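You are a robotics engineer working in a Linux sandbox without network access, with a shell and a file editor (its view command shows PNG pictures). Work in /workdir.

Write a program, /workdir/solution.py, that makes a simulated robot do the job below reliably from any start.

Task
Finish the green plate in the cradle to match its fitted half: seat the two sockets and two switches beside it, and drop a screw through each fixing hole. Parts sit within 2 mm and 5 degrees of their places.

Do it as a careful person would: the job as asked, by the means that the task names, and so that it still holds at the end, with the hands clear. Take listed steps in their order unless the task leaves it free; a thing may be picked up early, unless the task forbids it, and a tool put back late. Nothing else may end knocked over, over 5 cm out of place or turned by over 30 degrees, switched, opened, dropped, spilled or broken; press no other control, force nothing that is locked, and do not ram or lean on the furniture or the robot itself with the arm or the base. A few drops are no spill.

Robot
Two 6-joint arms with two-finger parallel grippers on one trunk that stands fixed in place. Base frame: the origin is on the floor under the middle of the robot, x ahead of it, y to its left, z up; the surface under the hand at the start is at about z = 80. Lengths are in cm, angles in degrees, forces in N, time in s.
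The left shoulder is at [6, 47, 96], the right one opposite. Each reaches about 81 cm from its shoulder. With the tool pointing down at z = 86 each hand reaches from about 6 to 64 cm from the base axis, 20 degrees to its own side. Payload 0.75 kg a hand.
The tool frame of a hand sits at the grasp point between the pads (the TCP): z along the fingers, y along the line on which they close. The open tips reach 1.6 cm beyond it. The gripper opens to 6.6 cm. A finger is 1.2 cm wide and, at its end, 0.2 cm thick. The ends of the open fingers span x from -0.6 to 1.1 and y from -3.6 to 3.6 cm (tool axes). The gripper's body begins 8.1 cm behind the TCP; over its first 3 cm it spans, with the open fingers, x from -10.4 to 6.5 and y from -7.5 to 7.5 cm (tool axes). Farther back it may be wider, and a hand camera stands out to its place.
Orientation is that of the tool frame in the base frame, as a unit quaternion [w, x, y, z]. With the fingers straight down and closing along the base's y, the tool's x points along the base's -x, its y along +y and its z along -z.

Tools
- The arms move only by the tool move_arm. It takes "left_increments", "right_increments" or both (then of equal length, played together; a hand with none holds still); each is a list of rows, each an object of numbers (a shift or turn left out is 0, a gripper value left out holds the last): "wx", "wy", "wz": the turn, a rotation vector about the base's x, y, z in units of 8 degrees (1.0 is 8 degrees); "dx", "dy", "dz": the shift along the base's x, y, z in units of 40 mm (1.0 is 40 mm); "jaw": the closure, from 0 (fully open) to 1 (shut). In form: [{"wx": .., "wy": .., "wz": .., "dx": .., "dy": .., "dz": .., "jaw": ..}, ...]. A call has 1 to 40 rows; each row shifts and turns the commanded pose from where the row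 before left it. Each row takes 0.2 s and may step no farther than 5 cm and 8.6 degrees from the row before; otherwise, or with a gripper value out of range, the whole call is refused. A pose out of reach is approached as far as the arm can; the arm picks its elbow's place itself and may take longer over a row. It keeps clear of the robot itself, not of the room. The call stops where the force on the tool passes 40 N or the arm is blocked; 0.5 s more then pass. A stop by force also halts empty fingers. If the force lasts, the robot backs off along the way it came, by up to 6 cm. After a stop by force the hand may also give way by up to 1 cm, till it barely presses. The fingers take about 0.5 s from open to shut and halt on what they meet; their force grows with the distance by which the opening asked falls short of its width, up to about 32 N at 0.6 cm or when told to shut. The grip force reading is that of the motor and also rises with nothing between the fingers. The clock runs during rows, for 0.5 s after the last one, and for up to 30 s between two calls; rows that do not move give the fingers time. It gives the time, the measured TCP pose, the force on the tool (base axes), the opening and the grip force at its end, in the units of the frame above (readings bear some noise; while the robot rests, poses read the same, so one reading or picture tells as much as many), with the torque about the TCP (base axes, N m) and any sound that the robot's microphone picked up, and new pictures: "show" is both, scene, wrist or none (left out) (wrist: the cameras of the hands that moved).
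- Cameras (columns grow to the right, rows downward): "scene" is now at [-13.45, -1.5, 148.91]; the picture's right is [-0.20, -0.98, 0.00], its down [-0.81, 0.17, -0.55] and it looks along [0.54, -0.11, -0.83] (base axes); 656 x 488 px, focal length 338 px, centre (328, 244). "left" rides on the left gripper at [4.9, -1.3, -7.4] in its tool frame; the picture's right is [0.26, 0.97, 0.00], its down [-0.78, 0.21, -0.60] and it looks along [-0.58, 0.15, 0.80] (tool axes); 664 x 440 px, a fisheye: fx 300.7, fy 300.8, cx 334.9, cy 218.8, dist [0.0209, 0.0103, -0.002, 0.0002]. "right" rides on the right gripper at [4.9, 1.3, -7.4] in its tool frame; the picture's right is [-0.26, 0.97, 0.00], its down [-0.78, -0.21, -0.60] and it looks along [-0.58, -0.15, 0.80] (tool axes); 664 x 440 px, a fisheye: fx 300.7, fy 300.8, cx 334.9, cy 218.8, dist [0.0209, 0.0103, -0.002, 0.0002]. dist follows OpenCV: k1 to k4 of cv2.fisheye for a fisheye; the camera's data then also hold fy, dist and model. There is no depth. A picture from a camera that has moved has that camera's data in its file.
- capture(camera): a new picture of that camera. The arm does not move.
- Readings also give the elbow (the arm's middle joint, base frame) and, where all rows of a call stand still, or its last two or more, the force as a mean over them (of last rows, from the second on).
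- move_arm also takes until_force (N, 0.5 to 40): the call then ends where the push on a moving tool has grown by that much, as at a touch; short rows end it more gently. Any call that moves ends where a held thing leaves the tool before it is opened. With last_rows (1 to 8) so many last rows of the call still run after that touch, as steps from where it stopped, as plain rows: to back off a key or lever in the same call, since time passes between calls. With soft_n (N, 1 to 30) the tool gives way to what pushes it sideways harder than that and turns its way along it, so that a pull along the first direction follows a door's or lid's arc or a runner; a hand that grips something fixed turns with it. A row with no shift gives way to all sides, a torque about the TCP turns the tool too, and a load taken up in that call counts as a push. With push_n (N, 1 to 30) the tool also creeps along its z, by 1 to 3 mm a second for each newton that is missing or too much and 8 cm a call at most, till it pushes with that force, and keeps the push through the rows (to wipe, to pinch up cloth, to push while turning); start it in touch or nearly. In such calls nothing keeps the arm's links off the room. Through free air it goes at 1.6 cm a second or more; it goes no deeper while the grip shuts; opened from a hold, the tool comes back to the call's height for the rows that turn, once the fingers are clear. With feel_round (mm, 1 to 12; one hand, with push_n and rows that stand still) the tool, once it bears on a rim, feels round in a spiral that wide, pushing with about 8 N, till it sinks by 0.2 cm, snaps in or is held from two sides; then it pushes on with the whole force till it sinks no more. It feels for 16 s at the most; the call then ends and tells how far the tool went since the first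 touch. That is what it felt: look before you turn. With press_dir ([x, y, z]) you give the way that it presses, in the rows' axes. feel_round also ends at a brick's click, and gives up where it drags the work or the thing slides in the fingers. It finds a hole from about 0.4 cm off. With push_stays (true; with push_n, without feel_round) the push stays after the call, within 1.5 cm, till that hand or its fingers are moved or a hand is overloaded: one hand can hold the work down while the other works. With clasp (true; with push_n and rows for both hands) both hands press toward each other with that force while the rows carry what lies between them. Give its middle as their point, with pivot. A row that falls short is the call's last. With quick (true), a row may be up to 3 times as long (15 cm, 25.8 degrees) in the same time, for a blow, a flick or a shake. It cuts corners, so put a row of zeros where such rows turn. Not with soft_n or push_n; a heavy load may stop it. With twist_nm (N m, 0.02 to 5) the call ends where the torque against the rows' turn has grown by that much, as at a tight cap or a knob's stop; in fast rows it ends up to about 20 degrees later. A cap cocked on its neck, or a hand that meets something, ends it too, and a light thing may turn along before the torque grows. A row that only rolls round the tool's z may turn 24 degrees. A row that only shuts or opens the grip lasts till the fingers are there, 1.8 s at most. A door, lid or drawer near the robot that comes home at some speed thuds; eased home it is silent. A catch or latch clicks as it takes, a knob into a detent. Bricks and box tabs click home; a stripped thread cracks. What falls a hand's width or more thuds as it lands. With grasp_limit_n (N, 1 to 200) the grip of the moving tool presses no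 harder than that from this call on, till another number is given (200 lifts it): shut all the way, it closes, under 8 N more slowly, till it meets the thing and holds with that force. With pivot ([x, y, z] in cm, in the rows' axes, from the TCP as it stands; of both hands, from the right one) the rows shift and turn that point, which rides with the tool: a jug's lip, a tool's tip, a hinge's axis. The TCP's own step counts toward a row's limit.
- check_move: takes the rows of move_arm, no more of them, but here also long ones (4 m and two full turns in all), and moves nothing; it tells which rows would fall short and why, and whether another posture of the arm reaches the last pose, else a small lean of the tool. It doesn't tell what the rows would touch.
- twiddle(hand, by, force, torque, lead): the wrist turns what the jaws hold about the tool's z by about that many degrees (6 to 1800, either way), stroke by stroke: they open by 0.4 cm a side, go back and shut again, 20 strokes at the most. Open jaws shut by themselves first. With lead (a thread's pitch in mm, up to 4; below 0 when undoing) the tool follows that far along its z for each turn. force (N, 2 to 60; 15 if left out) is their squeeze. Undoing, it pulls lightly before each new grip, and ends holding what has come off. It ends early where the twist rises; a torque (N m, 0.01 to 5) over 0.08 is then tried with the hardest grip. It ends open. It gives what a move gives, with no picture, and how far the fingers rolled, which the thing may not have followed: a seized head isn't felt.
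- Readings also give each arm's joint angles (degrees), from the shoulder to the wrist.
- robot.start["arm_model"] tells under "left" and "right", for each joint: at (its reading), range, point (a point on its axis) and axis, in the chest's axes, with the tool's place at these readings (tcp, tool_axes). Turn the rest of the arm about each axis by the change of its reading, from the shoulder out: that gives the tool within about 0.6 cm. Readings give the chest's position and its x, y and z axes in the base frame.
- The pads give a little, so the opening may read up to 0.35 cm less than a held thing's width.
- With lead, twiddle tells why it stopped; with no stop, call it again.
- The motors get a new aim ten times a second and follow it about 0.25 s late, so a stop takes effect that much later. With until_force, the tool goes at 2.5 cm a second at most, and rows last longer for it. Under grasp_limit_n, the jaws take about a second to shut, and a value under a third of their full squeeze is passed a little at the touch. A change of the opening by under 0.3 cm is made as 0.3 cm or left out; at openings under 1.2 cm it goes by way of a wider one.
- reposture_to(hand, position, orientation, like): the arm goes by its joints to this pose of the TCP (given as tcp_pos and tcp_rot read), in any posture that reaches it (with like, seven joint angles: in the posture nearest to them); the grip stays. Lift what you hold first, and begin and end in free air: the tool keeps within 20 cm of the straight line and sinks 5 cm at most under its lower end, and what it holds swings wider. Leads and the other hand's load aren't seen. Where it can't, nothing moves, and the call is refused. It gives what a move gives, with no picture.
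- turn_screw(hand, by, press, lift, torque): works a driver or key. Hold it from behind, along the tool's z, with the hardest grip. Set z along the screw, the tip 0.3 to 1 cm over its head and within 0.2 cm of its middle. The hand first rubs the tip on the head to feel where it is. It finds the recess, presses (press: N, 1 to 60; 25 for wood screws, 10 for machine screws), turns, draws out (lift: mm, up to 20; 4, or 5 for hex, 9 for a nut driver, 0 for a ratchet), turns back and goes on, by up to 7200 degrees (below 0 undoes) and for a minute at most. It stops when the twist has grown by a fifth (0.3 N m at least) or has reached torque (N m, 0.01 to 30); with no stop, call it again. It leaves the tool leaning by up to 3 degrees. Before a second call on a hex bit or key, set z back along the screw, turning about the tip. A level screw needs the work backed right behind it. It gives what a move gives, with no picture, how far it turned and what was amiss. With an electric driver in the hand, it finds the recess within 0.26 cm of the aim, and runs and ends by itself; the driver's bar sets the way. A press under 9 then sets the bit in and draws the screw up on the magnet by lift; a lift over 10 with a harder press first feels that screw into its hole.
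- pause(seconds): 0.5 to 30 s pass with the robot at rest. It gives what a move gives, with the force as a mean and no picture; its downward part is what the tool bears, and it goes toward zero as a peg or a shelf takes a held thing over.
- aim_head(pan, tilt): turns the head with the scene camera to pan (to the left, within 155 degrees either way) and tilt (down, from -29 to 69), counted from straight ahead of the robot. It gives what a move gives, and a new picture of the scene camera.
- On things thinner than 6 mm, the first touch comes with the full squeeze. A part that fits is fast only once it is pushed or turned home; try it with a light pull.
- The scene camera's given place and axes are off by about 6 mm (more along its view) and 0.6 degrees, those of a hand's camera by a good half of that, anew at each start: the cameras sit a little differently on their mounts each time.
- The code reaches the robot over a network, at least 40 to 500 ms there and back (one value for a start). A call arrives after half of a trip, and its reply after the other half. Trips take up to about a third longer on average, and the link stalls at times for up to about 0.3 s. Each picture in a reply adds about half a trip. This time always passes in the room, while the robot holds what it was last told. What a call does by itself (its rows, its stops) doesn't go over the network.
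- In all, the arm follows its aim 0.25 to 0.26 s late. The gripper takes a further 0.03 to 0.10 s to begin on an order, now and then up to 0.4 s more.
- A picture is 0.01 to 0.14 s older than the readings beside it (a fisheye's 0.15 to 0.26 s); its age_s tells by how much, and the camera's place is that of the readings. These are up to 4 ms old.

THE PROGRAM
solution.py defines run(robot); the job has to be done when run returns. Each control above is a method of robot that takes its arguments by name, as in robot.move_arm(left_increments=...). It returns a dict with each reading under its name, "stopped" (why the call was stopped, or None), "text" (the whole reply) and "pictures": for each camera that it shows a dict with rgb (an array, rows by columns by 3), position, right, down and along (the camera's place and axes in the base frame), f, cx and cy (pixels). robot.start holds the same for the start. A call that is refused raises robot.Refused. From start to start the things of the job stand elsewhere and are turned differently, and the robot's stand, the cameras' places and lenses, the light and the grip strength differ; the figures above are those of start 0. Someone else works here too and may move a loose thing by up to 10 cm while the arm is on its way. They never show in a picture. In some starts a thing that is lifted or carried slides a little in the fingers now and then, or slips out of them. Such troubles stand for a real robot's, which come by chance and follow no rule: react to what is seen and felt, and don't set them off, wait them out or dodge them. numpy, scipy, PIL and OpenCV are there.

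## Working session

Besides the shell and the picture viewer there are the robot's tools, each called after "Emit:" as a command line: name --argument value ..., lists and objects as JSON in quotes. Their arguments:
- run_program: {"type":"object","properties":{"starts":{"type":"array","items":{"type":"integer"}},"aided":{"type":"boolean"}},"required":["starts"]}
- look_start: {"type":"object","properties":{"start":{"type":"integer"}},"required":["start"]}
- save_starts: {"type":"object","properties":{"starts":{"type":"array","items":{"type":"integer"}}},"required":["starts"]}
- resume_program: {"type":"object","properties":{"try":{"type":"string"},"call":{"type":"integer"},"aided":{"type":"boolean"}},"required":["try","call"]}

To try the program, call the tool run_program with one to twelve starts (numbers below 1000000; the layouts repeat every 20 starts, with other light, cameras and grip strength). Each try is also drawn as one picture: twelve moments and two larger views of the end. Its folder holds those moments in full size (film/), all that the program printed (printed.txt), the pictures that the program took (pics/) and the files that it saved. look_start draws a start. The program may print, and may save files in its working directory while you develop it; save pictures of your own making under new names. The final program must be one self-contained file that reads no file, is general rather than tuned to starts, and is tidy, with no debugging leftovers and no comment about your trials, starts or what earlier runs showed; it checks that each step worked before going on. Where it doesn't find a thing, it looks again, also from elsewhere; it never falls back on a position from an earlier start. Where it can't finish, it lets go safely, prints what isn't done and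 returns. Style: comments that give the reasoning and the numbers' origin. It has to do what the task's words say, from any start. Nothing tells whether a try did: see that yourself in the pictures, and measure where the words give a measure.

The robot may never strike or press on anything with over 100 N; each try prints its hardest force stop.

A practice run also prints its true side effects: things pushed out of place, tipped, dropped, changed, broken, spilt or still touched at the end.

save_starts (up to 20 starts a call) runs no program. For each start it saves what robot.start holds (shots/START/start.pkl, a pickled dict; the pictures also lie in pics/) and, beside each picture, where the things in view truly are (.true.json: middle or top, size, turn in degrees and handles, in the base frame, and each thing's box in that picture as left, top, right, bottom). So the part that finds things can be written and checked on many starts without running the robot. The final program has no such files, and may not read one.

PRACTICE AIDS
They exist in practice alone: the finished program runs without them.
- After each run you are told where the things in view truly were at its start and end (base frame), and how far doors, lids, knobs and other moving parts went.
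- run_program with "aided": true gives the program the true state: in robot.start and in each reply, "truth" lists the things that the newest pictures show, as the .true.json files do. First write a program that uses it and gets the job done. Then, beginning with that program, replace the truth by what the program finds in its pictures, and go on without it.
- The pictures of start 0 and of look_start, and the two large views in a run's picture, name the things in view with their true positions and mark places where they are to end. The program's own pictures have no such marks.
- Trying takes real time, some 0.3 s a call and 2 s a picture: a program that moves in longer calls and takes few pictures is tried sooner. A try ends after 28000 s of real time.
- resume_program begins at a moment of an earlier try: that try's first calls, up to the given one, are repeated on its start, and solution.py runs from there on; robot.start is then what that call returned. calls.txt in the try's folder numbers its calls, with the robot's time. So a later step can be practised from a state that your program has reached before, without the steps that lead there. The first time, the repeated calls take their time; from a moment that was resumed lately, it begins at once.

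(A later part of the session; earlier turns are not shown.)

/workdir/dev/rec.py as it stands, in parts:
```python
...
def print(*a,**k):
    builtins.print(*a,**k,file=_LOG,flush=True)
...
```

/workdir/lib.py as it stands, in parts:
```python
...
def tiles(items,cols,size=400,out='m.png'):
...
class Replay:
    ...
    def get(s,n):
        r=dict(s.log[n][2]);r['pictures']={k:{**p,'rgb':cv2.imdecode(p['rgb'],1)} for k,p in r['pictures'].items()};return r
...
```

Emit:
run_program --starts '[61,63,64,67,69,70,77,79]' --aided true

```text
start 61: the program ran to its end; ended at 1001 s after 455 calls; force stops 0; side effects: none; picture: runs/021_start61/film.png
truly, at the start (base frame, cm): six amp socket middle [55.8, 3.3, 81.0], turned -116.0 degrees; fixing screw middle [31.6, -38.4, 80.8], turned 172.0 degrees; fixing screw middle [29.1, -42.0, 80.9], turned 72.0 degrees; piano switch middle [24.7, 18.3, 81.2], turned -94.0 degrees; fixing screw middle [23.7, -46.0, 80.9], turned 114.0 degrees; fixing screw middle [29.2, -36.5, 80.9], turned -85.0 degrees; piano switch middle [39.9, 10.5, 81.2], turned 72.0 degrees; six amp socket middle [27.3, 8.7, 81.0], turned 172.0 degrees; half-fitted plate middle [37.8, -15.0, 82.4], turned -90.0 degrees; cover plate middle [56.8, -33.4, 80.1], turned 164.0 degrees
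truly, at the end (base frame, cm): six amp socket middle [37.8, -26.7, 82.3], turned -90.0 degrees; fixing screw middle [35.5, -20.9, 82.6], turned -173.0 degrees; fixing screw middle [40.1, -23.1, 82.6], turned 128.0 degrees; piano switch middle [37.9, -23.1, 82.5], turned -90.0 degrees; fixing screw middle [40.1, -26.7, 82.6], turned 80.0 degrees; fixing screw middle [35.6, -23.1, 82.6], turned -100.0 degrees; piano switch middle [37.8, -20.9, 82.5], turned 91.0 degrees; fixing screw middle [40.1, -20.8, 82.6], turned -76.0 degrees; fixing screw middle [40.1, -17.4, 82.6], turned -49.0 degrees; six amp socket middle [37.8, -17.4, 82.3], turned -90.0 degrees; fixing screw middle [35.5, -17.3, 82.6], turned -102.0 degrees; fixing screw middle [35.5, -26.6, 82.6], turned -144.0 degrees; half-fitted plate middle [37.8, -15.0, 82.4], turned -90.0 degrees; cover plate middle [56.8, -33.4, 80.1], turned 164.0 degrees; cover plate middle [73.5, -38.2, 84.7], turned -127.0 degrees; narrow varnished back box middle [73.5, -38.2, 82.3], turned -127.0 degrees
truly, parts that move: fan regulator knob turns from 0 (shut) to 240 (open) degrees: 0 at the start, 0 to 0 on the way, 0 at the end; red fan regulator board second rocker turns from -8 (shut) to 8 (open) degrees: -8 at the start, -8 to -8 on the way, -8 at the end; red fan regulator board first rocker turns from -8 (shut) to 8 (open) degrees: -8 at the start, -8 to -8 on the way, -8 at the end
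VERDICT OK

start 63: the program ran to its end; ended at 1036 s after 453 calls; force stops 0; side effects: none; picture: runs/021_start63/film.png
truly, at the start (base frame, cm): six amp socket middle [65.1, -10.7, 81.0], turned -55.0 degrees; fixing screw middle [33.2, -52.6, 80.9], turned -78.0 degrees; piano switch middle [38.6, 5.7, 81.2], turned 29.0 degrees; piano switch middle [46.7, 9.7, 81.2], turned 167.0 degrees; six amp socket middle [46.6, -1.6, 81.0], turned -100.0 degrees; half-fitted plate middle [47.8, -25.0, 82.4], turned -90.0 degrees
truly, at the end (base frame, cm): six amp socket middle [47.7, -36.6, 82.3], turned -90.0 degrees; fixing screw middle [45.5, -27.3, 82.6], turned -5.0 degrees; fixing screw middle [50.1, -33.1, 82.6], turned -111.0 degrees; piano switch middle [47.8, -30.8, 82.5], turned 89.0 degrees; fixing screw middle [45.4, -36.6, 82.6], turned 66.0 degrees; fixing screw middle [45.5, -30.7, 82.6], turned 76.0 degrees; piano switch middle [47.8, -33.1, 82.5], turned -91.0 degrees; fixing screw middle [50.1, -30.8, 82.6], turned -90.0 degrees; six amp socket middle [47.8, -27.3, 82.3], turned -90.0 degrees; fixing screw middle [45.5, -33.1, 82.6], turned -53.0 degrees; fixing screw middle [50.1, -36.6, 82.6], turned -126.0 degrees; half-fitted plate middle [47.8, -25.0, 82.4], turned -90.0 degrees; cover plate middle [66.8, -43.4, 80.1], turned 164.0 degrees; cover plate middle [83.5, -48.2, 84.7], turned -127.0 degrees; narrow varnished back box middle [83.5, -48.2, 82.3], turned -127.0 degrees; upturned back box middle [85.1, -12.6, 82.3], turned -143.0 degrees
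truly, parts that move: fan regulator knob turns from 0 (shut) to 240 (open) degrees: 0 at the start, 0 to 0 on the way, 0 at the end; blue switchboard second rocker turns from -8 (shut) to 8 (open) degrees: -8 at the start, -8 to -8 on the way, -8 at the end; red fan regulator board second rocker turns from -8 (shut) to 8 (open) degrees: -8 at the start, -8 to -8 on the way, -8 at the end
VERDICT OK

start 64: the program ran to its end; ended at 1736 s after 637 calls; force stops 2, the hardest at 50 N; side effects: none; picture: runs/021_start64/film.png
truly, at the start (base frame, cm): six amp socket middle [52.1, 3.8, 81.0], turned 164.0 degrees; fixing screw middle [23.1, -37.1, 80.2], turned 66.0 degrees; piano switch middle [35.5, 8.5, 81.2], turned -47.0 degrees; piano switch middle [56.0, 16.7, 81.2], turned -7.0 degrees; fixing screw middle [44.3, -39.0, 80.9], turned 63.0 degrees; six amp socket middle [26.6, 0.4, 81.0], turned -24.0 degrees; half-fitted plate middle [37.8, -20.0, 82.4], turned -90.0 degrees
truly, at the end (base frame, cm): six amp socket middle [37.8, -31.7, 82.3], turned -89.0 degrees; fixing screw middle [40.1, -31.6, 82.6], turned 99.0 degrees; piano switch middle [37.9, -25.9, 82.5], turned -90.0 degrees; fixing screw middle [35.5, -28.1, 82.6], turned -23.0 degrees; fixing screw middle [35.5, -22.4, 82.6], turned -163.0 degrees; piano switch middle [37.8, -28.2, 82.5], turned -91.0 degrees; fixing screw middle [35.5, -31.7, 82.6], turned 1.0 degrees; fixing screw middle [35.6, -25.9, 82.6], turned 108.0 degrees; six amp socket middle [37.8, -22.4, 82.3], turned -90.0 degrees; fixing screw middle [40.2, -25.9, 82.6], turned -72.0 degrees; fixing screw middle [40.1, -28.2, 82.6], turned 28.0 degrees; half-fitted plate middle [37.8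, -20.0, 82.4], turned -90.0 degrees; cover plate middle [56.8, -38.4, 80.1], turned 164.0 degrees; cover plate middle [73.5, -43.2, 84.7], turned -127.0 degrees; narrow varnished back box middle [73.5, -43.2, 82.3], turned -127.0 degrees; upturned back box middle [75.1, -7.6, 82.3], turned -143.0 degrees
truly, parts that move: fan regulator knob turns from 0 (shut) to 240 (open) degrees: 0 at the start, 0 to 0 on the way, 0 at the end; red fan regulator board second rocker turns from -8 (shut) to 8 (open) degrees: -8 at the start, -8 to -8 on the way, -8 at the end; red fan regulator board first rocker turns from -8 (shut) to 8 (open) degrees: -8 at the start, -8 to -8 on the way, -8 at the end
380 the right arm stopped in row 5 (right hand): the held thing left the tool
438 on the tool passed its limit at 47 N (the readings are from after the stop)
558 on the tool passed its limit at 50 N (the readings are from after the stop)
VERDICT (1, [(2.3, -2.33, [])])

start 67: the program ran to its end; ended at 889 s after 423 calls; force stops 1, the hardest at 40 N; side effects: none; picture: runs/021_start67/film.png
truly, at the start (base frame, cm): six amp socket middle [54.6, -22.5, 81.0], turned 35.0 degrees; piano switch middle [41.6, -1.3, 81.2], turned -66.0 degrees; piano switch middle [51.0, -8.0, 81.2], turned -166.0 degrees; six amp socket middle [30.7, -15.6, 81.0], turned -83.0 degrees; half-fitted plate middle [42.8, -30.0, 82.4], turned -90.0 degrees
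truly, at the end (base frame, cm): six amp socket middle [42.7, -41.7, 82.3], turned -91.0 degrees; fixing screw middle [40.4, -41.6, 82.6], turned -151.0 degrees; fixing screw middle [40.4, -38.1, 82.6], turned 57.0 degrees; piano switch middle [42.8, -35.8, 82.5], turned -90.0 degrees; fixing screw middle [45.0, -38.1, 82.6], turned -79.0 degrees; fixing screw middle [45.0, -41.7, 82.6], turned -116.0 degrees; piano switch middle [42.7, -38.1, 82.5], turned -90.0 degrees; fixing screw middle [40.4, -32.3, 82.6], turned -50.0 degrees; six amp socket middle [42.7, -32.3, 82.3], turned -91.0 degrees; fixing screw middle [40.5, -35.8, 82.6], turned -176.0 degrees; fixing screw middle [45.1, -35.9, 82.6], turned -40.0 degrees; half-fitted plate middle [42.8, -30.0, 82.4], turned -90.0 degrees; cover plate middle [61.8, -48.4, 80.1], turned 164.0 degrees; cover plate middle [78.5, -53.2, 84.7], turned -127.0 degrees; narrow varnished back box middle [78.5, -53.2, 82.3], turned -127.0 degrees; upturned back box middle [80.1, -17.7, 82.3], turned -143.0 degrees
truly, parts that move: fan regulator knob turns from 0 (shut) to 240 (open) degrees: 0 at the start, 0 to 0 on the way, 0 at the end; red fan regulator board second rocker turns from -8 (shut) to 8 (open) degrees: -8 at the start, -8 to -8 on the way, -8 at the end; red fan regulator board first rocker turns from -8 (shut) to 8 (open) degrees: -8 at the start, -8 to -8 on the way, -8 at the end
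39 the socket has moved
362 on the tool passed its limit at 40 N (the readings are from after the stop)
VERDICT (1, [(2.3, -2.33, [])])

start 69: the program ran to its end; ended at 924 s after 418 calls; force stops 0; side effects: none; picture: runs/021_start69/film.png
truly, at the start (base frame, cm): six amp socket middle [48.6, -3.4, 81.0], turned -93.0 degrees; piano switch middle [29.9, 7.4, 81.2], turned 49.0 degrees; piano switch middle [45.9, 10.6, 81.2], turned -105.0 degrees; six amp socket middle [39.1, 4.1, 81.0], turned -179.0 degrees; half-fitted plate middle [37.8, -20.0, 82.4], turned -90.0 degrees
truly, at the end (base frame, cm): six amp socket middle [37.8, -22.3, 82.3], turned -89.0 degrees; fixing screw middle [40.1, -31.6, 82.6], turned -73.0 degrees; fixing screw middle [40.1, -28.0, 82.6], turned -38.0 degrees; piano switch middle [37.8, -25.8, 82.5], turned 90.0 degrees; fixing screw middle [35.5, -28.0, 82.6], turned -37.0 degrees; fixing screw middle [35.5, -22.3, 82.6], turned 89.0 degrees; piano switch middle [37.8, -28.0, 82.5], turned -90.0 degrees; fixing screw middle [35.5, -31.6, 82.6], turned 43.0 degrees; fixing screw middle [40.1, -22.3, 82.6], turned -5.0 degrees; six amp socket middle [37.8, -31.6, 82.3], turned -90.0 degrees; fixing screw middle [35.5, -25.8, 82.6], turned -156.0 degrees; fixing screw middle [40.1, -25.8, 82.6], turned 23.0 degrees; half-fitted plate middle [37.8, -20.0, 82.4], turned -90.0 degrees; cover plate middle [56.8, -38.4, 80.1], turned 164.0 degrees; cover plate middle [73.5, -43.2, 84.7], turned -127.0 degrees; narrow varnished back box middle [73.5, -43.2, 82.3], turned -127.0 degrees
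truly, parts that move: fan regulator knob turns from 0 (shut) to 240 (open) degrees: 0 at the start, 0 to 0 on the way, 0 at the end; red fan regulator board second rocker turns from -8 (shut) to 8 (open) degrees: -8 at the start, -8 to -8 on the way, -8 at the end; red fan regulator board first rocker turns from -8 (shut) to 8 (open) degrees: -8 at the start, -8 to -8 on the way, -8 at the end
VERDICT OK

start 70: the program ran to its end; ended at 1218 s after 459 calls; force stops 0; side effects: none; picture: runs/021_start70/film.png
truly, at the start (base frame, cm): six amp socket middle [55.5, 2.5, 81.0], turned 148.0 degrees; piano switch middle [46.0, 11.4, 81.2], turned -110.0 degrees; piano switch middle [59.2, 13.8, 81.2], turned -34.0 degrees; six amp socket middle [32.6, 13.0, 81.0], turned -16.0 degrees; half-fitted plate middle [42.8, -15.0, 82.4], turned -90.0 degrees
truly, at the end (base frame, cm): six amp socket middle [42.8, -26.7, 82.3], turned -90.0 degrees; fixing screw middle [45.0, -23.2, 82.6], turned 71.0 degrees; fixing screw middle [40.5, -23.1, 82.6], turned 46.0 degrees; piano switch middle [42.7, -20.9, 82.5], turned -90.0 degrees; fixing screw middle [45.0, -26.7, 82.6], turned 144.0 degrees; fixing screw middle [40.4, -20.9, 82.6], turned -62.0 degrees; piano switch middle [42.7, -23.2, 82.5], turned -90.0 degrees; fixing screw middle [45.0, -20.9, 82.6], turned -82.0 degrees; fixing screw middle [45.1, -17.3, 82.6], turned -158.0 degrees; six amp socket middle [42.8, -17.4, 82.3], turned -90.0 degrees; fixing screw middle [40.4, -17.4, 82.6], turned -61.0 degrees; fixing screw middle [40.5, -26.7, 82.6], turned 53.0 degrees; half-fitted plate middle [42.8, -15.0, 82.4], turned -90.0 degrees; cover plate middle [61.8, -33.4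, 80.1], turned 164.0 degrees; cover plate middle [78.5, -38.2, 84.7], turned -127.0 degrees; narrow varnished back box middle [78.5, -38.2, 82.3], turned -127.0 degrees
truly, parts that move: fan regulator knob turns from 0 (shut) to 240 (open) degrees: 0 at the start, 0 to 0 on the way, 0 at the end; red fan regulator board second rocker turns from -8 (shut) to 8 (open) degrees: -8 at the start, -8 to -8 on the way, -8 at the end; red fan regulator board first rocker turns from -8 (shut) to 8 (open) degrees: -8 at the start, -8 to -8 on the way, -8 at the end
VERDICT OK

start 77: the program ran to its end; ended at 996 s after 474 calls; force stops 0; side effects: none; picture: runs/021_start77/film.png
truly, at the start (base frame, cm): six amp socket middle [42.4, 10.3, 81.0], turned -120.0 degrees; piano switch middle [26.8, 6.2, 81.2], turned 113.0 degrees; fixing screw middle [23.0, -41.2, 80.9], turned -136.0 degrees; piano switch middle [59.5, 8.3, 81.2], turned 163.0 degrees; fixing screw middle [46.6, -26.8, 80.9], turned 43.0 degrees; six amp socket middle [26.5, -4.3, 81.0], turned -68.0 degrees; half-fitted plate middle [37.8, -20.0, 82.4], turned -90.0 degrees
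truly, at the end (base frame, cm): six amp socket middle [37.7, -31.7, 82.3], turned -90.0 degrees; fixing screw middle [40.0, -31.7, 82.6], turned -64.0 degrees; fixing screw middle [35.4, -22.3, 82.6], turned -37.0 degrees; piano switch middle [37.8, -25.9, 82.5], turned 90.0 degrees; fixing screw middle [40.1, -28.1, 82.6], turned 43.0 degrees; fixing screw middle [35.5, -28.1, 82.6], turned -132.0 degrees; piano switch middle [37.8, -28.1, 82.5], turned 89.0 degrees; fixing screw middle [35.5, -31.7, 82.6], turned 45.0 degrees; six amp socket middle [37.7, -22.3, 82.3], turned -90.0 degrees; fixing screw middle [35.5, -25.9, 82.6], turned -34.0 degrees; fixing screw middle [40.1, -25.9, 82.6], turned 59.0 degrees; half-fitted plate middle [37.8, -20.0, 82.4], turned -90.0 degrees; cover plate middle [56.8, -38.4, 80.1], turned 164.0 degrees; cover plate middle [73.5, -43.2, 84.7], turned -127.0 degrees; narrow varnished back box middle [73.5, -43.2, 82.3], turned -127.0 degrees; upturned back box middle [75.1, -7.7, 82.3], turned -143.0 degrees
truly, parts that move: fan regulator knob turns from 0 (shut) to 240 (open) degrees: 0 at the start, 0 to 0 on the way, 0 at the end; red fan regulator board second rocker turns from -8 (shut) to 8 (open) degrees: -8 at the start, -8 to -8 on the way, -8 at the end; red fan regulator board first rocker turns from -8 (shut) to 8 (open) degrees: -8 at the start, -8 to -8 on the way, -8 at the end
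176 the switch has slipped
179 letting go the switch has slipped
VERDICT (1, [(2.3, -2.33, [])])

start 79: the program ran to its end; ended at 753 s after 311 calls; force stops 0; side effects: none; picture: runs/021_start79/film.png
truly, at the start (base frame, cm): six amp socket middle [45.0, 1.0, 81.0], turned -71.0 degrees; fixing screw middle [26.6, -32.2, 80.9], turned 73.0 degrees; piano switch middle [25.2, 11.4, 81.2], turned -63.0 degrees; fixing screw middle [22.4, -42.3, 80.9], turned 7.0 degrees; piano switch middle [59.8, -0.9, 81.2], turned 60.0 degrees; fixing screw middle [36.3, -42.3, 81.7], turned -90.0 degrees; six amp socket middle [29.9, 3.4, 81.0], turned 70.0 degrees; half-fitted plate middle [37.8, -20.0, 82.4], turned -90.0 degrees
truly, at the end (base frame, cm): six amp socket middle [37.7, -31.6, 82.3], turned -90.0 degrees; fixing screw middle [26.6, -32.2, 80.9], turned 73.0 degrees; piano switch middle [37.8, -25.8, 82.5], turned 91.0 degrees; fixing screw middle [35.7, -55.2, 80.9], turned 132.0 degrees; piano switch middle [48.6, -39.5, 81.5], turned 11.0 degrees; fixing screw middle [36.3, -42.3, 81.7], turned -90.0 degrees; fixing screw middle [36.3, -45.1, 81.7], turned -90.0 degrees; six amp socket middle [37.8, -22.3, 82.3], turned -90.0 degrees; fixing screw middle [36.3, -47.9, 81.7], turned -90.0 degrees; fixing screw middle [36.3, -50.7, 81.7], turned -90.0 degrees; half-fitted plate middle [37.8, -20.0, 82.4], turned -90.0 degrees; cover plate middle [56.8, -38.4, 80.1], turned 164.0 degrees; cover plate middle [73.5, -43.2, 84.7], turned -127.0 degrees; narrow varnished back box middle [73.5, -43.2, 82.3], turned -127.0 degrees; upturned back box middle [75.1, -7.7, 82.3], turned -143.0 degrees; fan regulator knob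 middle [79.5, -14.7, 86.4], turned to 0.0 degrees (shut 0.0, open 240.0)
truly, parts that move: fan regulator knob turns from 0 (shut) to 240 (open) degrees: 0 at the start, 0 to 0 on the way, 0 at the end; red fan regulator board second rocker turns from -8 (shut) to 8 (open) degrees: -8 at the start, -8 to -8 on the way, -8 at the end; red fan regulator board first rocker turns from -8 (shut) to 8 (open) degrees: -8 at the start, -8 to -8 on the way, -8 at the end; blue switchboard second rocker turns from -8 (shut) to 8 (open) degrees: -8 at the start, -8 to -8 on the way, -8 at the end; blue switchboard first rocker turns from -8 (shut) to 8 (open) degrees: -8 at the start, -8 to -8 on the way, -8 at the end
130 the switch has slipped
133 letting go the switch has slipped
176 the switch is not where it was seen
192 the switch is not where it was seen
208 the switch is not where it was seen
224 the switch is not where it was seen
240 the switch is not where it was seen
256 the switch is not where it was seen
272 the switch is not where it was seen
290 the switch has moved
307 the switch is not where it was seen
gave up 307 the switch is not where it was seen
VERDICT (9, [(2.3, -2.33, []), (-2.3, -2.33, [])])
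```

```bash
cd /workdir; sed -n '/===== 1[0-2][0-9] /,/===== 208/p' runs/021_start79/log.txt | grep -v 'settle\|^plate' | cut -c1-170 | head -70; echo; sed -n '/===== 1[4-6][0-9] /,/===== 2[3-9]/p' runs/021_start77/log.txt | grep -v 'settle\|look\|^plate' | cut -c1-170 | head -60; tail -qn1 runs/021*/log.txt
```

```text
===== 114 1 8
found [('switch', 0.77, [59.2, -0.4]), ('switch', 0.59, [63.2, -32.2]), ('switch', 0.58, [69.4, -26.2])]
pick switch right False [[0.0, 1.0, -0.0], [0.69, -0.0, -0.72], [-0.72, 0.0, -0.69]]
   look 118 right True 78 0.94 [-0.05 -0.01 -0.01]
   look 120 right True 60 0.87 [ 0.07 -0.06  0.  ]
  measure switch [59.53 -0.96 82.05] 149.5 0.56 [80, 46]
   look 122 right True 48 0.79 [0.01 0.04 0.05]
  measure switch [59.61 -0.87 82.05] 149.3 0.53 [76, 75]
  gripped 5.54 5.6
   look 127 right True 44 0.85 [ 0.04 -0.01 -0.  ]
  first fit [40, 25, 35, 25, 36] [0.1  0.17 0.  ]
  stage [ 48.6 -30.4  80. ] 45 short 0
   look 130 right True 34 0.67 [-0.01  0.02 -0.  ]
   holes 0.04
  stage [ 48.6 -30.4  80. ] 45 short 0
   look 133 right True 40 0.77 [ 0.01  0.01 -0.01]
   holes 0.04
Letting go: the switch has slipped.
Trying again: the switch has slipped.
===== 136 1 8
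   look 138 right True 96 0.98 [-0.01  0.01  0.01]
   look 140 right True 99 0.98 [0.02 0.01 0.  ]
fit plate [-0.014 -0.009 -0.    -0.    -0.     0.001] 0.99 474
  seated [-0.01  0.29 -0.01  0.34  0.01  0.05] 0.29 34
  seated [ 0.03 -0.03 -0.   -0.01 -0.05  0.27] 0.11 14
   look 142 right True 112 0.97 [-0.02  0.03 -0.  ]
   look 144 right True 120 0.93 [ 0.01 -0.03 -0.1 ]
   look 146 right True 152 0.97 [0.01 0.01 0.09]
   look 148 right True 91 0.98 [-0.01 -0.01 -0.01]
   look 150 right True 120 0.99 [-0.02  0.02  0.01]
   look 152 right True 83 0.97 [ 0.02 -0.04  0.  ]
examined 152 switch [ 48.74 -30.86  81.2 ] 0 0.95
pick switch right True [[-0.0, -1.0, 0.0], [-1.0, -0.0, 0.0], [0.0, 0.0, -1.0]]
   look 154 right True 114 0.96 [0.14 0.07 0.03]
  measure switch [ 48.77 -30.82  82.05] 156.3 0.71 [89, 89]
   look 156 right True 109 0.96 [-0.15 -0.04 -0.  ]
  measure switch [ 48.75 -30.87  82.06] 156.4 0.72 [104, 101]
  gripped 5.54 5.6
   look 160 right True 84 0.84 [ 0.01 -0.01 -0.03]
  first fit [89, 52, 86, 53, 82] [0.01 0.01 0.  ]
   look 163 right True 84 1.0 [0.03 0.01 0.  ]
   holes 0.37
  hold False [-0.07  0.    0.05  0.01 -9.96 -0.01] slide -0.05 rest 0.8
  stage [ 48.6 -39.4  80. ] 0 short 0
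   look 165 right True 128 0.91 [-0.08 -0.03  0.03]
===== 170 1 8
found [('switch', 0.84, [48.6, -39.5]), ('switch', 0.58, [63.2, -32.3]), ('switch', 0.58, [69.6, -26.3])]
pick switch right True [[0.0, 1.0, 0.0], [1.0, 0.0, 0.0], [0.0, 0.0, -1.0]]
   look 174 right True 142 0.97 [ 0.07  0.01 -0.03]
   look 176 right True 135 0.94 [-0.01  0.02  0.  ]
  measure switch [ 48.44 -39.37  82.05] 100.5 0.4 [48, 51]
Trying again: the switch is not where it was seen.
===== 176 1 8
   look 178 right True 98 0.97 [-0.03 -0.04 -0.01]
   look 180 right True 114 0.99 [0.01 0.01 0.01]
fit plate [-0.001 -0.003 -0.    -0.    -0.    -0.   ] 0.99 476
  seated [ 0.02  0.28 -0.01  0.38 -0.01  0.03] 0.33 39
  seated [ 0.05 -0.04 -0.   -0.   -0.06  0.22] 0.12 15
   look 182 right True 137 0.96 [ 0.01  0.02 -0.01]
   look 184 right True 149 0.99 [ 0.02 -0.    0.04]
   look 186 right True 92 0.91 [-0.03 -0.04 -0.08]
   look 188 right True 125 0.98 [0.01 0.02 0.05]
   look 190 right True 79 0.96 [-0.02 -0.01  0.01]
examined 190 switch [ 48.34 -39.41  81.32] 6 0.95
pick switch right True [[0.0, -1.0, 0.0], [-1.0, -0.0, 0.0], [0.0, 0.0, -1.0]]
   look 192 right True 144 0.97 [ 0.07  0.01 -0.  ]
  measure switch [ 48.41 -39.43  82.05] 100.3 0.47 [59, 54]
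Trying again: the switch is not where it was seen.
===== 192 1 8
   look 194 right True 98 0.99 [-0.06 -0.   -0.02]

===== 155 1 8
found [('switch', 0.81, [57.9, 8.4]), ('switch', 0.58, [62.1, -32.0]), ('switch', 0.57, [67.9, -26.4])]
pick switch left False [[-0.0, 1.0, 0.0], [0.81, 0.0, -0.59], [-0.59, 0.0, -0.81]]
  measure switch [57.9   8.86 82.05] 74.3 0.87 [125, 69]
  measure switch [57.91  8.85 82.06] 74.5 0.81 [114, 117]
  gripped 5.55 5.6
  first fit [21, 23, 11, 21, 13] [-0.14  0.32 -0.  ]
  stage [26.4 -2.4 80. ] 0 short 0
   holes -0.03
  stage [26.4 -2.4 80. ] 0 short 0
   holes -0.03
Letting go: the switch has slipped.
Trying again: the switch has slipped.
===== 182 1 8
fit plate [-0.014 -0.037 -0.    -0.    -0.    -0.001] 0.99 474
  seated [ 0.01  0.21 -0.01  0.45  0.03  0.12] 0.3 38
  seated [ 0.06  0.01 -0.    0.01 -0.19  1.13] 0.15 19
examined 197 switch [26.42 -1.59 81.21] 1 0.95
pick switch right True [[-0.0, 1.0, 0.0], [1.0, 0.0, 0.0], [0.0, 0.0, -1.0]]
  measure switch [26.41 -1.56 82.05] 20.9 0.71 [89, 89]
  measure switch [26.42 -1.59 82.06] 20.8 0.74 [107, 104]
  gripped 5.55 5.6
  first fit [57, 56, 57, 57, 58] [0.02 0.03 0.  ]
   holes 0.41
  hold True [ 0.    0.   -0.    0.01 -0.   -0.01] slide -0.0 rest 0.0
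  down [-0.04 -0.    0.67] 0.12
  down [0.05 0.02 0.22] 0.12
  seated [ 0.01 -0.05  0.    0.02 -0.2  -0.15] 0.82 103
===== 217 0 8
grasp [ 36.29 -45.18  82.5 ] False cost 1 (1.6, True) axis [0.34 0.   0.94] room 4.29
  seen 0.57 [0.04 0.04 0.  ]
  gripped 0.45 [ 0.13  0.   -0.54]
  held 232 [ 0.17  0.   -0.51] slant 16.4 lean 1.5 score 341 tip moved [-0.07  0.04  0.06]
  hole [ 0.   -0.06  0.  ] 0.98
  peck 238 [ 0.07  0.01 -0.1 ]
    on [ 0.01  0.01 -0.35]
    on [-0.03  0.09 -0.69]
    on [-0.01  0.07 -0.88]
  state -2.33 2.3 middle 0.23 around 0.22 width 0.56
===== 245 0 7
cpu 71 MB 402
cpu 61 MB 407
cpu 97 MB 405
cpu 65 MB 404
cpu 61 MB 403
cpu 68 MB 405
cpu 68 MB 405
cpu 67 MB 405
```

```bash
cd /workdir && cat > vp.py <<'E'
# vp.py run n[:u,v,r] ... : shows pictures of calls
exec(open('lib.py').read())
I=[]
for a in sys.argv[1:]:
    if 'start' in a: R=Replay(a);continue
    n,*w=a.split(':');r=R.get(int(n));p=list(r['pictures'].values())[0]['rgb']
    u,v,rad=map(int,w[0].split(',')) if w else (332,220,260)
    I.append((p,(u,v),rad,n))
    print(n,[(t['name'][-6:],t['centre'],t['tilt']) for t in r.get('truth',[]) if t['name'] in('piano switch','six amp socket','fixing screw') and t['tilt']>3])
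tiles(I,min(len(I),3),480)
E
python3 vp.py 021_start79 127 163 165 176 190:330,170,100 021_start77 176
```

```text
127 []
163 []
165 [('switch', [48.8, -39.4, 82.8], 9)]
176 []
190 []
176 []
```

View /workdir/m.png

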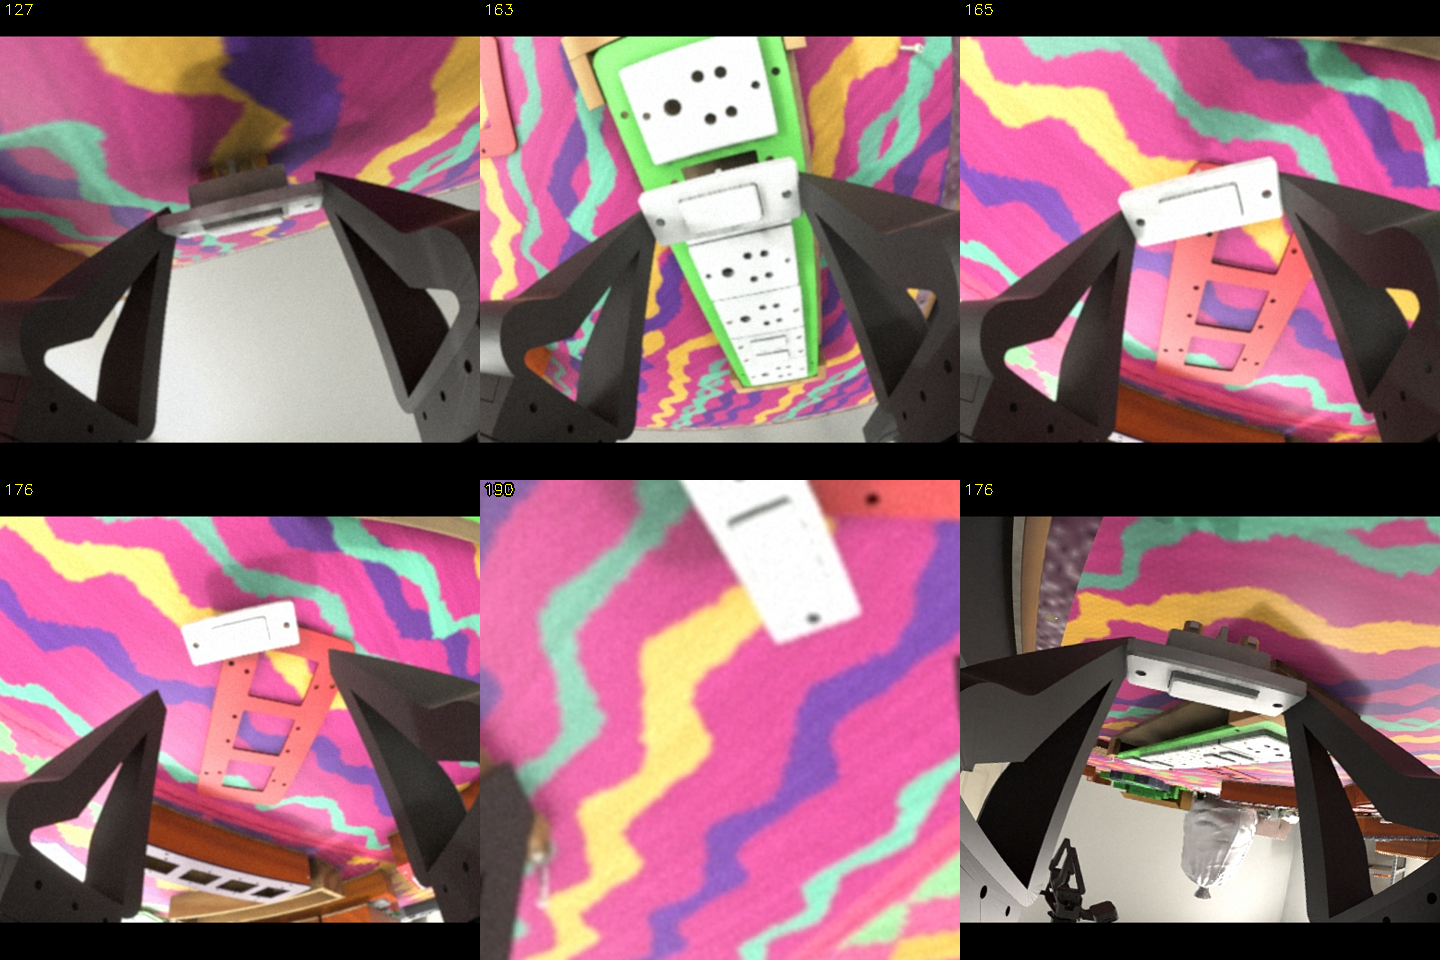

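```bash
cd /workdir && cp -r src st/src_021; sed -n '/===== 3[5-7][0-9] /,/===== 5[6-9]/p' runs/021_start64/log.txt | grep -v 'settle\|look\|^plate\|    on' | cut -c1-190 | head -70; echo; sed -n '/===== 3[3-5][0-9] /,/===== 39/p' runs/021_start67/log.txt | grep -v 'settle\|look\|^plate\|    on' | cut -c1-190 | head -24
```

```text
===== 349 0 1
inspect 355 [(0.74, 1, [37.6, -45.4, 80.3])]
grasp [ 37.56 -45.38  80.28] True cost 152 (1.0, False) axis [-1.    0.   -0.09] room 0.66
  seen 0.58 [-0.24 -0.21  0.  ]
Trying again: the right arm stopped in row 1 (right hand): the force on the tool passed its limit at 40 N (the readings are from after the stop).
===== 365 0 1
inspect 372 [(0.76, 1, [35.5, -43.5, 80.3])]
grasp [ 35.47 -43.53  80.28] True cost 33 (1.6, True) axis [ 1.   -0.    0.09] room 0.6
  seen 0.84 [ 0.07 -0.01  0.  ]
  gripped 0.45 [0.23 0.17 0.01]
  straighten from 85 tilt 55 at [0.  6.6 0.9] 24
  held 394 [ 0.14  0.   -0.03] slant 32.0 lean -1.5 score 299 tip moved [ 0.24 -0.04 -0.19]
  straighten from 32 tilt 2 at [ 3.9 -0.   0.7] 40
  held 403 [0.27 0.   0.03] slant 13.0 lean -1.5 score 265 tip moved [-0.07 -0.04  0.12]
  hole [0.05 0.06 0.  ] 0.91
  peck 409 [-0.06  0.01 -0.35]
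  state -11.63 -2.3 middle 0.25 around 0.17 width 0.58
  state -2.33 2.3 middle 0.47 around 0.26 width 0.52
  state -2.33 -2.3 middle 0.37 around 0.19 width 0.62
  state -2.33 -2.3 middle 0.33 around 0.27 width 0.54
  state -5.85 2.3 middle 0.31 around 0.2 width 0.62
  state -5.85 -2.3 middle 0.29 around 0.18 width 0.62
  state -5.85 -2.3 middle 0.36 around 0.2 width 0.54
  state -8.11 2.3 middle 0.33 around 0.28 width 0.54
```

```bash
cd /workdir && awk '/^=====/{p=($2>320&&$2<600)} p' runs/021_start64/log.txt | grep -v 'look\|^plate\|    on\|settle 0' | cut -c1-190 | head -70; awk '/^=====/{p=($2==349)} p' runs/021_start67/log.txt; cat > rp.py <<'E'
exec(open('lib.py').read())
R=Replay(sys.argv[1])
for n in range(int(sys.argv[2]),int(sys.argv[3])+1):
    k,kw,r=R.log[n]
    print(n,k[:4],len(kw.get('right_increments',[])),r['right_tcp_pos'],r['right_force'],r['right_opening'],r['right_joint angles'],(r['stopped'] or '')[:60])
E
python3 rp.py 021_start67 358 364;python3 rp.py 021_start64 434 439; python3 rp.py 021_start64 554 559
```

```text
===== 349 0 3
inspect 355 [(0.78, 1, [22.6, -37.0, 80.3])]
inspect 361 [(0.79, 1, [31.9, -37.9, 80.3])]
grasp [ 22.64 -36.98  80.28] True cost 65 (1.6, True) axis [ 0.97 -0.   -0.26] room 1.22
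  seen 0.79 [-0.05 -0.04  0.  ]
   settle 1 [ 0.08  0.02 -0.16]
   settle 1 [0.02 0.22 0.03]
   settle 2 [ 0.11  0.14 -0.03]
   settle 3 [ 0.04  0.2  -0.02]
   settle 4 [-0.02  0.13 -0.01]
   settle 5 [0.05 0.04 0.06]
  gripped 0.44 [ 0.06 -0.03  0.13]
  straighten from 105 tilt 47 at [ 0.  -7.   0.4] 6
Trying again: the right arm stopped in row 5 (right hand): the held thing left the tool.
===== 383 0 3
inspect 389 []
inspect 395 [(0.79, 1, [31.9, -37.9, 80.3])]
grasp [ 31.88 -37.94  80.28] True cost 36 (1.6, True) axis [ 1.   -0.   -0.09] room 0.58
  seen 0.75 [0.09 0.   0.  ]
   settle 1 [-0.08  0.02 -0.07]
  gripped 0.44 [ 0.21  0.   -0.11]
  straighten from 96 tilt 46 at [ 0.  -7.2  0.5] 12
  held 412 [ 0.26  0.   -0.08] slant 11.0 lean 0.0 score 303 tip moved [-0.2  0.   0.1]
  hole [ 0.  -0.1 -0. ] 0.82
   settle 1 [-0.05 -0.   -0.02]
  peck 417 [ 0.06 -0.   -0.21]
  state -8.11 -2.3 middle 0.27 around 0.45 width 0.48
===== 423 0 2
inspect 429 [(0.39, 0, [35.5, -37.1, 81.5])]
grasp [ 35.52 -37.06  81.5 ] False cost 99 (1.6, True) axis [0.34 0.   0.94] room 0.04
  seen 0.36 [ 0.08 -0.04  0.  ]
   settle 1 [-0.21 -0.23 -0.5 ]
   settle 2 [-0.21 -0.23 -0.5 ]
   settle 3 [-0.2  -0.23 -0.5 ]
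   settle 4 [-0.21 -0.26 -0.5 ]
   settle 5 [-0.19 -0.24 -0.5 ]
Trying again: the right arm stopped in row 4 (right hand): the force on the tool passed its limit at 47 N (the readings are from after the stop).
===== 439 0 2
inspect 445 []
inspect 451 []
inspect 458 []
inspect 464 []
screws [(0.49, 0, [35.6, -37.1, 81.6]), (0.45, 1, [36.4, -54.7, 80.3]), (0.4, 1, [23.0, -66.2, 80.3]), (0.37, 1, [30.6, -19.4, 80.3])]
inspect 499 [(0.37, 0, [35.5, -37.1, 81.6])]
inspect 505 [(0.66, 1, [36.4, -54.7, 80.3])]
grasp [ 36.38 -54.72  80.28] True cost 20 (1.6, True) axis [1.   0.   0.09] room 1.29
  seen 0.59 [ 0. -0.  0.]
   settle 1 [ 0.02  0.03 -0.06]
  gripped 0.44 [-0.11  0.1  -0.18]
  straighten from 85 tilt 45 at [ 0.  -6.8  0.4] 18
  held 522 [ 0.12  0.   -0.05] slant 19.0 lean 1.5 score 312 tip moved [0.2  0.04 0.14]
  hole [ 0.03 -0.01 -0.  ] 0.93
   settle 1 [ 0.14 -0.14  0.09]
   settle 2 [ 0.14 -0.03  0.06]
   settle 3 [0.01 0.   0.05]
  peck 529 [-0.17 -0.02 -0.25]
  state -11.63 2.3 middle 0.2 around 0.26 width 0.62
===== 536 0 1
inspect 542 []
inspect 549 [(0.38, 0, [35.5, -37.1, 81.5])]
grasp [ 35.52 -37.06  81.5 ] False cost 99 (1.6, True) axis [0.34 0.   0.94] room 0.04
  seen 0.36 [ 0.1  -0.02  0.  ]
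   settle 1 [-0.2  -0.15 -0.5 ]
   settle 2 [-0.2  -0.11 -0.51]
   settle 3 [-0.2  -0.14 -0.51]
   settle 4 [-0.19 -0.14 -0.51]
   settle 5 [-0.2  -0.17 -0.51]
Trying again: the right arm stopped in row 4 (right hand): the force on the tool passed its limit at 50 N (the readings are from after the stop).
===== 559 0 1
inspect 565 [(0.38, 0, [35.5, -37.1, 81.6])]
===== 349 0 1
   look 351 right True 86 0.96 [-0.02 -0.06 -0.01]
   look 353 right True 120 0.97 [ 0.03  0.04 -0.01]
   look 355 right True 83 1.0 [-0.03  0.01 -0.  ]
inspect 355 [(0.74, 1, [37.6, -45.4, 80.3])]
grasp [ 37.56 -45.38  80.28] True cost 152 (1.0, False) axis [-1.    0.   -0.09] room 0.66
   look 357 right True 78 0.96 [ 0.05 -0.02  0.  ]
  seen 0.58 [-0.24 -0.21  0.  ]
   settle 0 [ 0.08  0.16 -0.14]
   settle 1 [ 0.    0.08 -0.12]
   settle 0 [ 0.01 -0.02 -0.14]
Trying again: the right arm stopped in row 1 (right hand): the force on the tool passed its limit at 40 N (the readings are from after the stop).
358 move 9 [35.93, -47.27, 83.99] [4.8, 0.6, -1.4] 0.99 [-5.2, 1.6, 0.0, 136.3, 12.7, 34.4, 128.5] 
359 move 6 [35.83, -47.26, 83.96] [-0.2, 1.6, -1.0] 0.99 [-5.5, 1.6, 0.0, 136.4, 13.2, 34.5, 127.9] 
360 move 9 [35.75, -47.23, 82.1] [2.1, 0.7, -0.6] 0.99 [-5.5, 4.7, 0.0, 137.5, 15.0, 30.3, 125.5] 
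361 move 7 [35.73, -47.27, 81.74] [-6.9, 1.3, 1.7] 0.99 [-5.5, 5.5, 0.0, 137.5, 14.9, 29.9, 125.4] 
362 move 3 [35.64, -47.32, 81.8] [-4.3, -0.4, 0.2] 0.19 [-5.5, 5.3, 0.0, 137.4, 14.3, 30.3, 125.6] stopped in row 1 (right hand): the force on the tool passed 
363 move 3 [36.2, -47.23, 81.8] [-2.2, 0.8, 1.8] 0.0 [-5.9, 5.6, 0.0, 137.4, 17.3, 28.9, 122.9] 
364 move 3 [36.13, -47.24, 81.75] [-5.4, 2.1, 1.9] 1.41 [-6.2, 5.7, 0.0, 137.4, 18.0, 29.2, 121.9] 
434 move 7 [35.64, -37.06, 84.46] [-0.4, -3.6, 16.8] 1.45 [5.4, 7.3, 0.0, 129.5, 29.4, 46.6, -110.5] 
435 move 7 [35.63, -37.06, 84.46] [-10.6, -3.7, 14.8] 1.45 [5.5, 7.3, 0.0, 129.5, 29.1, 46.5, -110.1] 
436 move 7 [35.66, -37.05, 84.46] [-6.5, -4.5, 18.7] 1.43 [5.5, 7.3, 0.0, 129.4, 29.2, 46.6, -110.2] 
437 move 7 [35.64, -37.07, 84.45] [-9.6, -4.9, 16.9] 1.45 [5.3, 7.3, 0.0, 129.6, 29.5, 46.5, -111.1] 
438 move 9 [35.62, -37.07, 84.45] [-2.1, -1.1, 5.0] 1.47 [5.0, 7.2, 0.0, 129.9, 30.3, 46.3, -112.3] stopped in row 4 (right hand): the force on the tool passed 
439 move 11 [35.81, -37.08, 87.16] [1.7, 0.4, 0.6] 1.56 [5.4, 2.4, 0.0, 129.2, 27.9, 48.9, -108.6] 
554 move 8 [35.49, -37.07, 84.46] [-6.8, -4.2, 18.0] 1.43 [5.4, 7.2, 0.0, 129.7, 29.3, 46.8, -110.8] 
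555 move 7 [35.51, -37.07, 84.46] [-15.1, -5.9, 20.0] 1.41 [5.4, 7.2, 0.0, 129.6, 29.2, 46.7, -110.6] 
556 move 7 [35.51, -37.07, 84.46] [-8.5, -4.0, 19.5] 1.41 [5.4, 7.2, 0.0, 129.7, 29.2, 46.7, -110.8] 
557 move 7 [35.53, -37.06, 84.46] [-9.8, -4.8, 23.3] 1.34 [5.5, 7.2, 0.0, 129.7, 29.2, 46.5, -110.6] 
558 move 9 [35.46, -37.08, 84.46] [-1.2, -1.0, 6.0] 1.45 [5.1, 7.1, 0.0, 130.0, 30.1, 46.5, -112.1] stopped in row 4 (right hand): the force on the tool passed 
559 move 11 [35.53, -37.13, 87.09] [1.9, -0.5, -1.4] 1.56 [5.2, 3.0, 0.0, 128.6, 27.4, 50.7, -107.6] 
```

```bash
cd /workdir && grep -h '^screws' runs/021*/log.txt | python3 -c "
import sys
for l in sys.stdin: print([(a,b) for a,b,c in eval(l[7:])])"; awk '/^=====/{p=($2>=559)} p' runs/021_start64/log.txt | grep -v 'look\|^plate\|    on\|settle\|state' | cut -c1-190 | head -20; grep -h "  seen" runs/021*/log.txt | awk '{print $2}' | sort -n | head -20 | xargs;  python3 vp.py 021_start64 425 427 429
```

```text
[(0.77, 0), (0.69, 0), (0.69, 0), (0.68, 0), (0.59, 0), (0.59, 0), (0.57, 0), (0.56, 1), (0.43, 1), (0.37, 1), (0.37, 1)]
[(0.77, 0), (0.75, 0), (0.72, 0), (0.7, 0), (0.7, 0), (0.68, 0), (0.64, 0), (0.6, 0), (0.39, 1), (0.38, 1), (0.35, 1), (0.35, 1)]
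[(0.78, 1), (0.7, 1), (0.61, 0), (0.54, 0), (0.49, 0), (0.48, 0), (0.45, 0), (0.43, 1), (0.38, 1), (0.38, 0), (0.36, 1), (0.35, 1)]
[(0.49, 0), (0.45, 1), (0.4, 1), (0.37, 1)]
[(0.64, 0), (0.63, 0), (0.63, 0), (0.61, 0), (0.6, 0), (0.57, 1), (0.56, 0), (0.45, 0)]
[(0.76, 0), (0.73, 0), (0.73, 0), (0.69, 0), (0.63, 0), (0.61, 0), (0.54, 0), (0.49, 1), (0.41, 1), (0.37, 1)]
[(0.77, 1), (0.76, 0), (0.75, 0), (0.7, 0), (0.69, 0), (0.69, 1), (0.64, 0), (0.61, 0), (0.35, 1)]
[(0.77, 0), (0.73, 0), (0.7, 0), (0.69, 0), (0.69, 0), (0.67, 0), (0.62, 0), (0.44, 0)]
[(0.7, 0), (0.69, 0), (0.69, 0), (0.68, 0), (0.67, 0), (0.66, 0), (0.64, 0), (0.59, 0)]
===== 559 0 1
inspect 565 [(0.38, 0, [35.5, -37.1, 81.6])]
inspect 571 []
grasp [ 35.52 -37.06  81.6 ] False cost 99 (1.6, True) axis [0.34 0.   0.94] room 0.04
  seen 0.39 [ 0.04 -0.06  0.  ]
  gripped 0.44 [-0.19 -0.   -0.55]
  held 583 [-0.29  0.   -0.6 ] slant 100.3 lean 9.8 score 388 tip moved [ 0.96  0.29 -1.95]
  straighten from 100 tilt 50 at [ 0.  -7.2 -0.2] 12
  held 592 [-0.29  0.   -0.6 ] slant 30.0 lean 1.5 score 332 tip moved [ 0.27  0.04 -0.13]
  straighten from 30 tilt 0 at [ 3.4 -0.   0.2] 36
  held 601 [-0.17  0.   -0.53] slant 14.0 lean 0.0 score 255 tip moved [-0.05  0.    0.13]
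  hole [ 0.05  0.   -0.  ] 0.71
  peck 605 [ 0.27  0.12 -0.05]
  peck 610 [ 0.19  0.02 -0.07]
  held 618 [-0.22  0.   -0.56] slant 24.0 lean 0.0 score 326 tip moved [ 0.23  0.   -0.13]
  hole [-0.01 -0.1  -0.  ] 0.77
  peck 623 [-0.14 -0.02 -0.26]
All four parts are seated, with a screw in each fixing hole.
screw socket -2.33 2.3 []
screw socket -2.33 -2.3 [np.float64(-0.25), np.float64(-0.25)]
0.36 0.36 0.39 0.5 0.51 0.57 0.58 0.59 0.59 0.59 0.6 0.6 0.61 0.65 0.65 0.66 0.67 0.68 0.69 0.69
425 [(' screw', [35.7, -53.7, 80.2], 85)]
427 [(' screw', [35.7, -53.7, 80.2], 85)]
429 [(' screw', [35.7, -53.7, 80.2], 85)]
```

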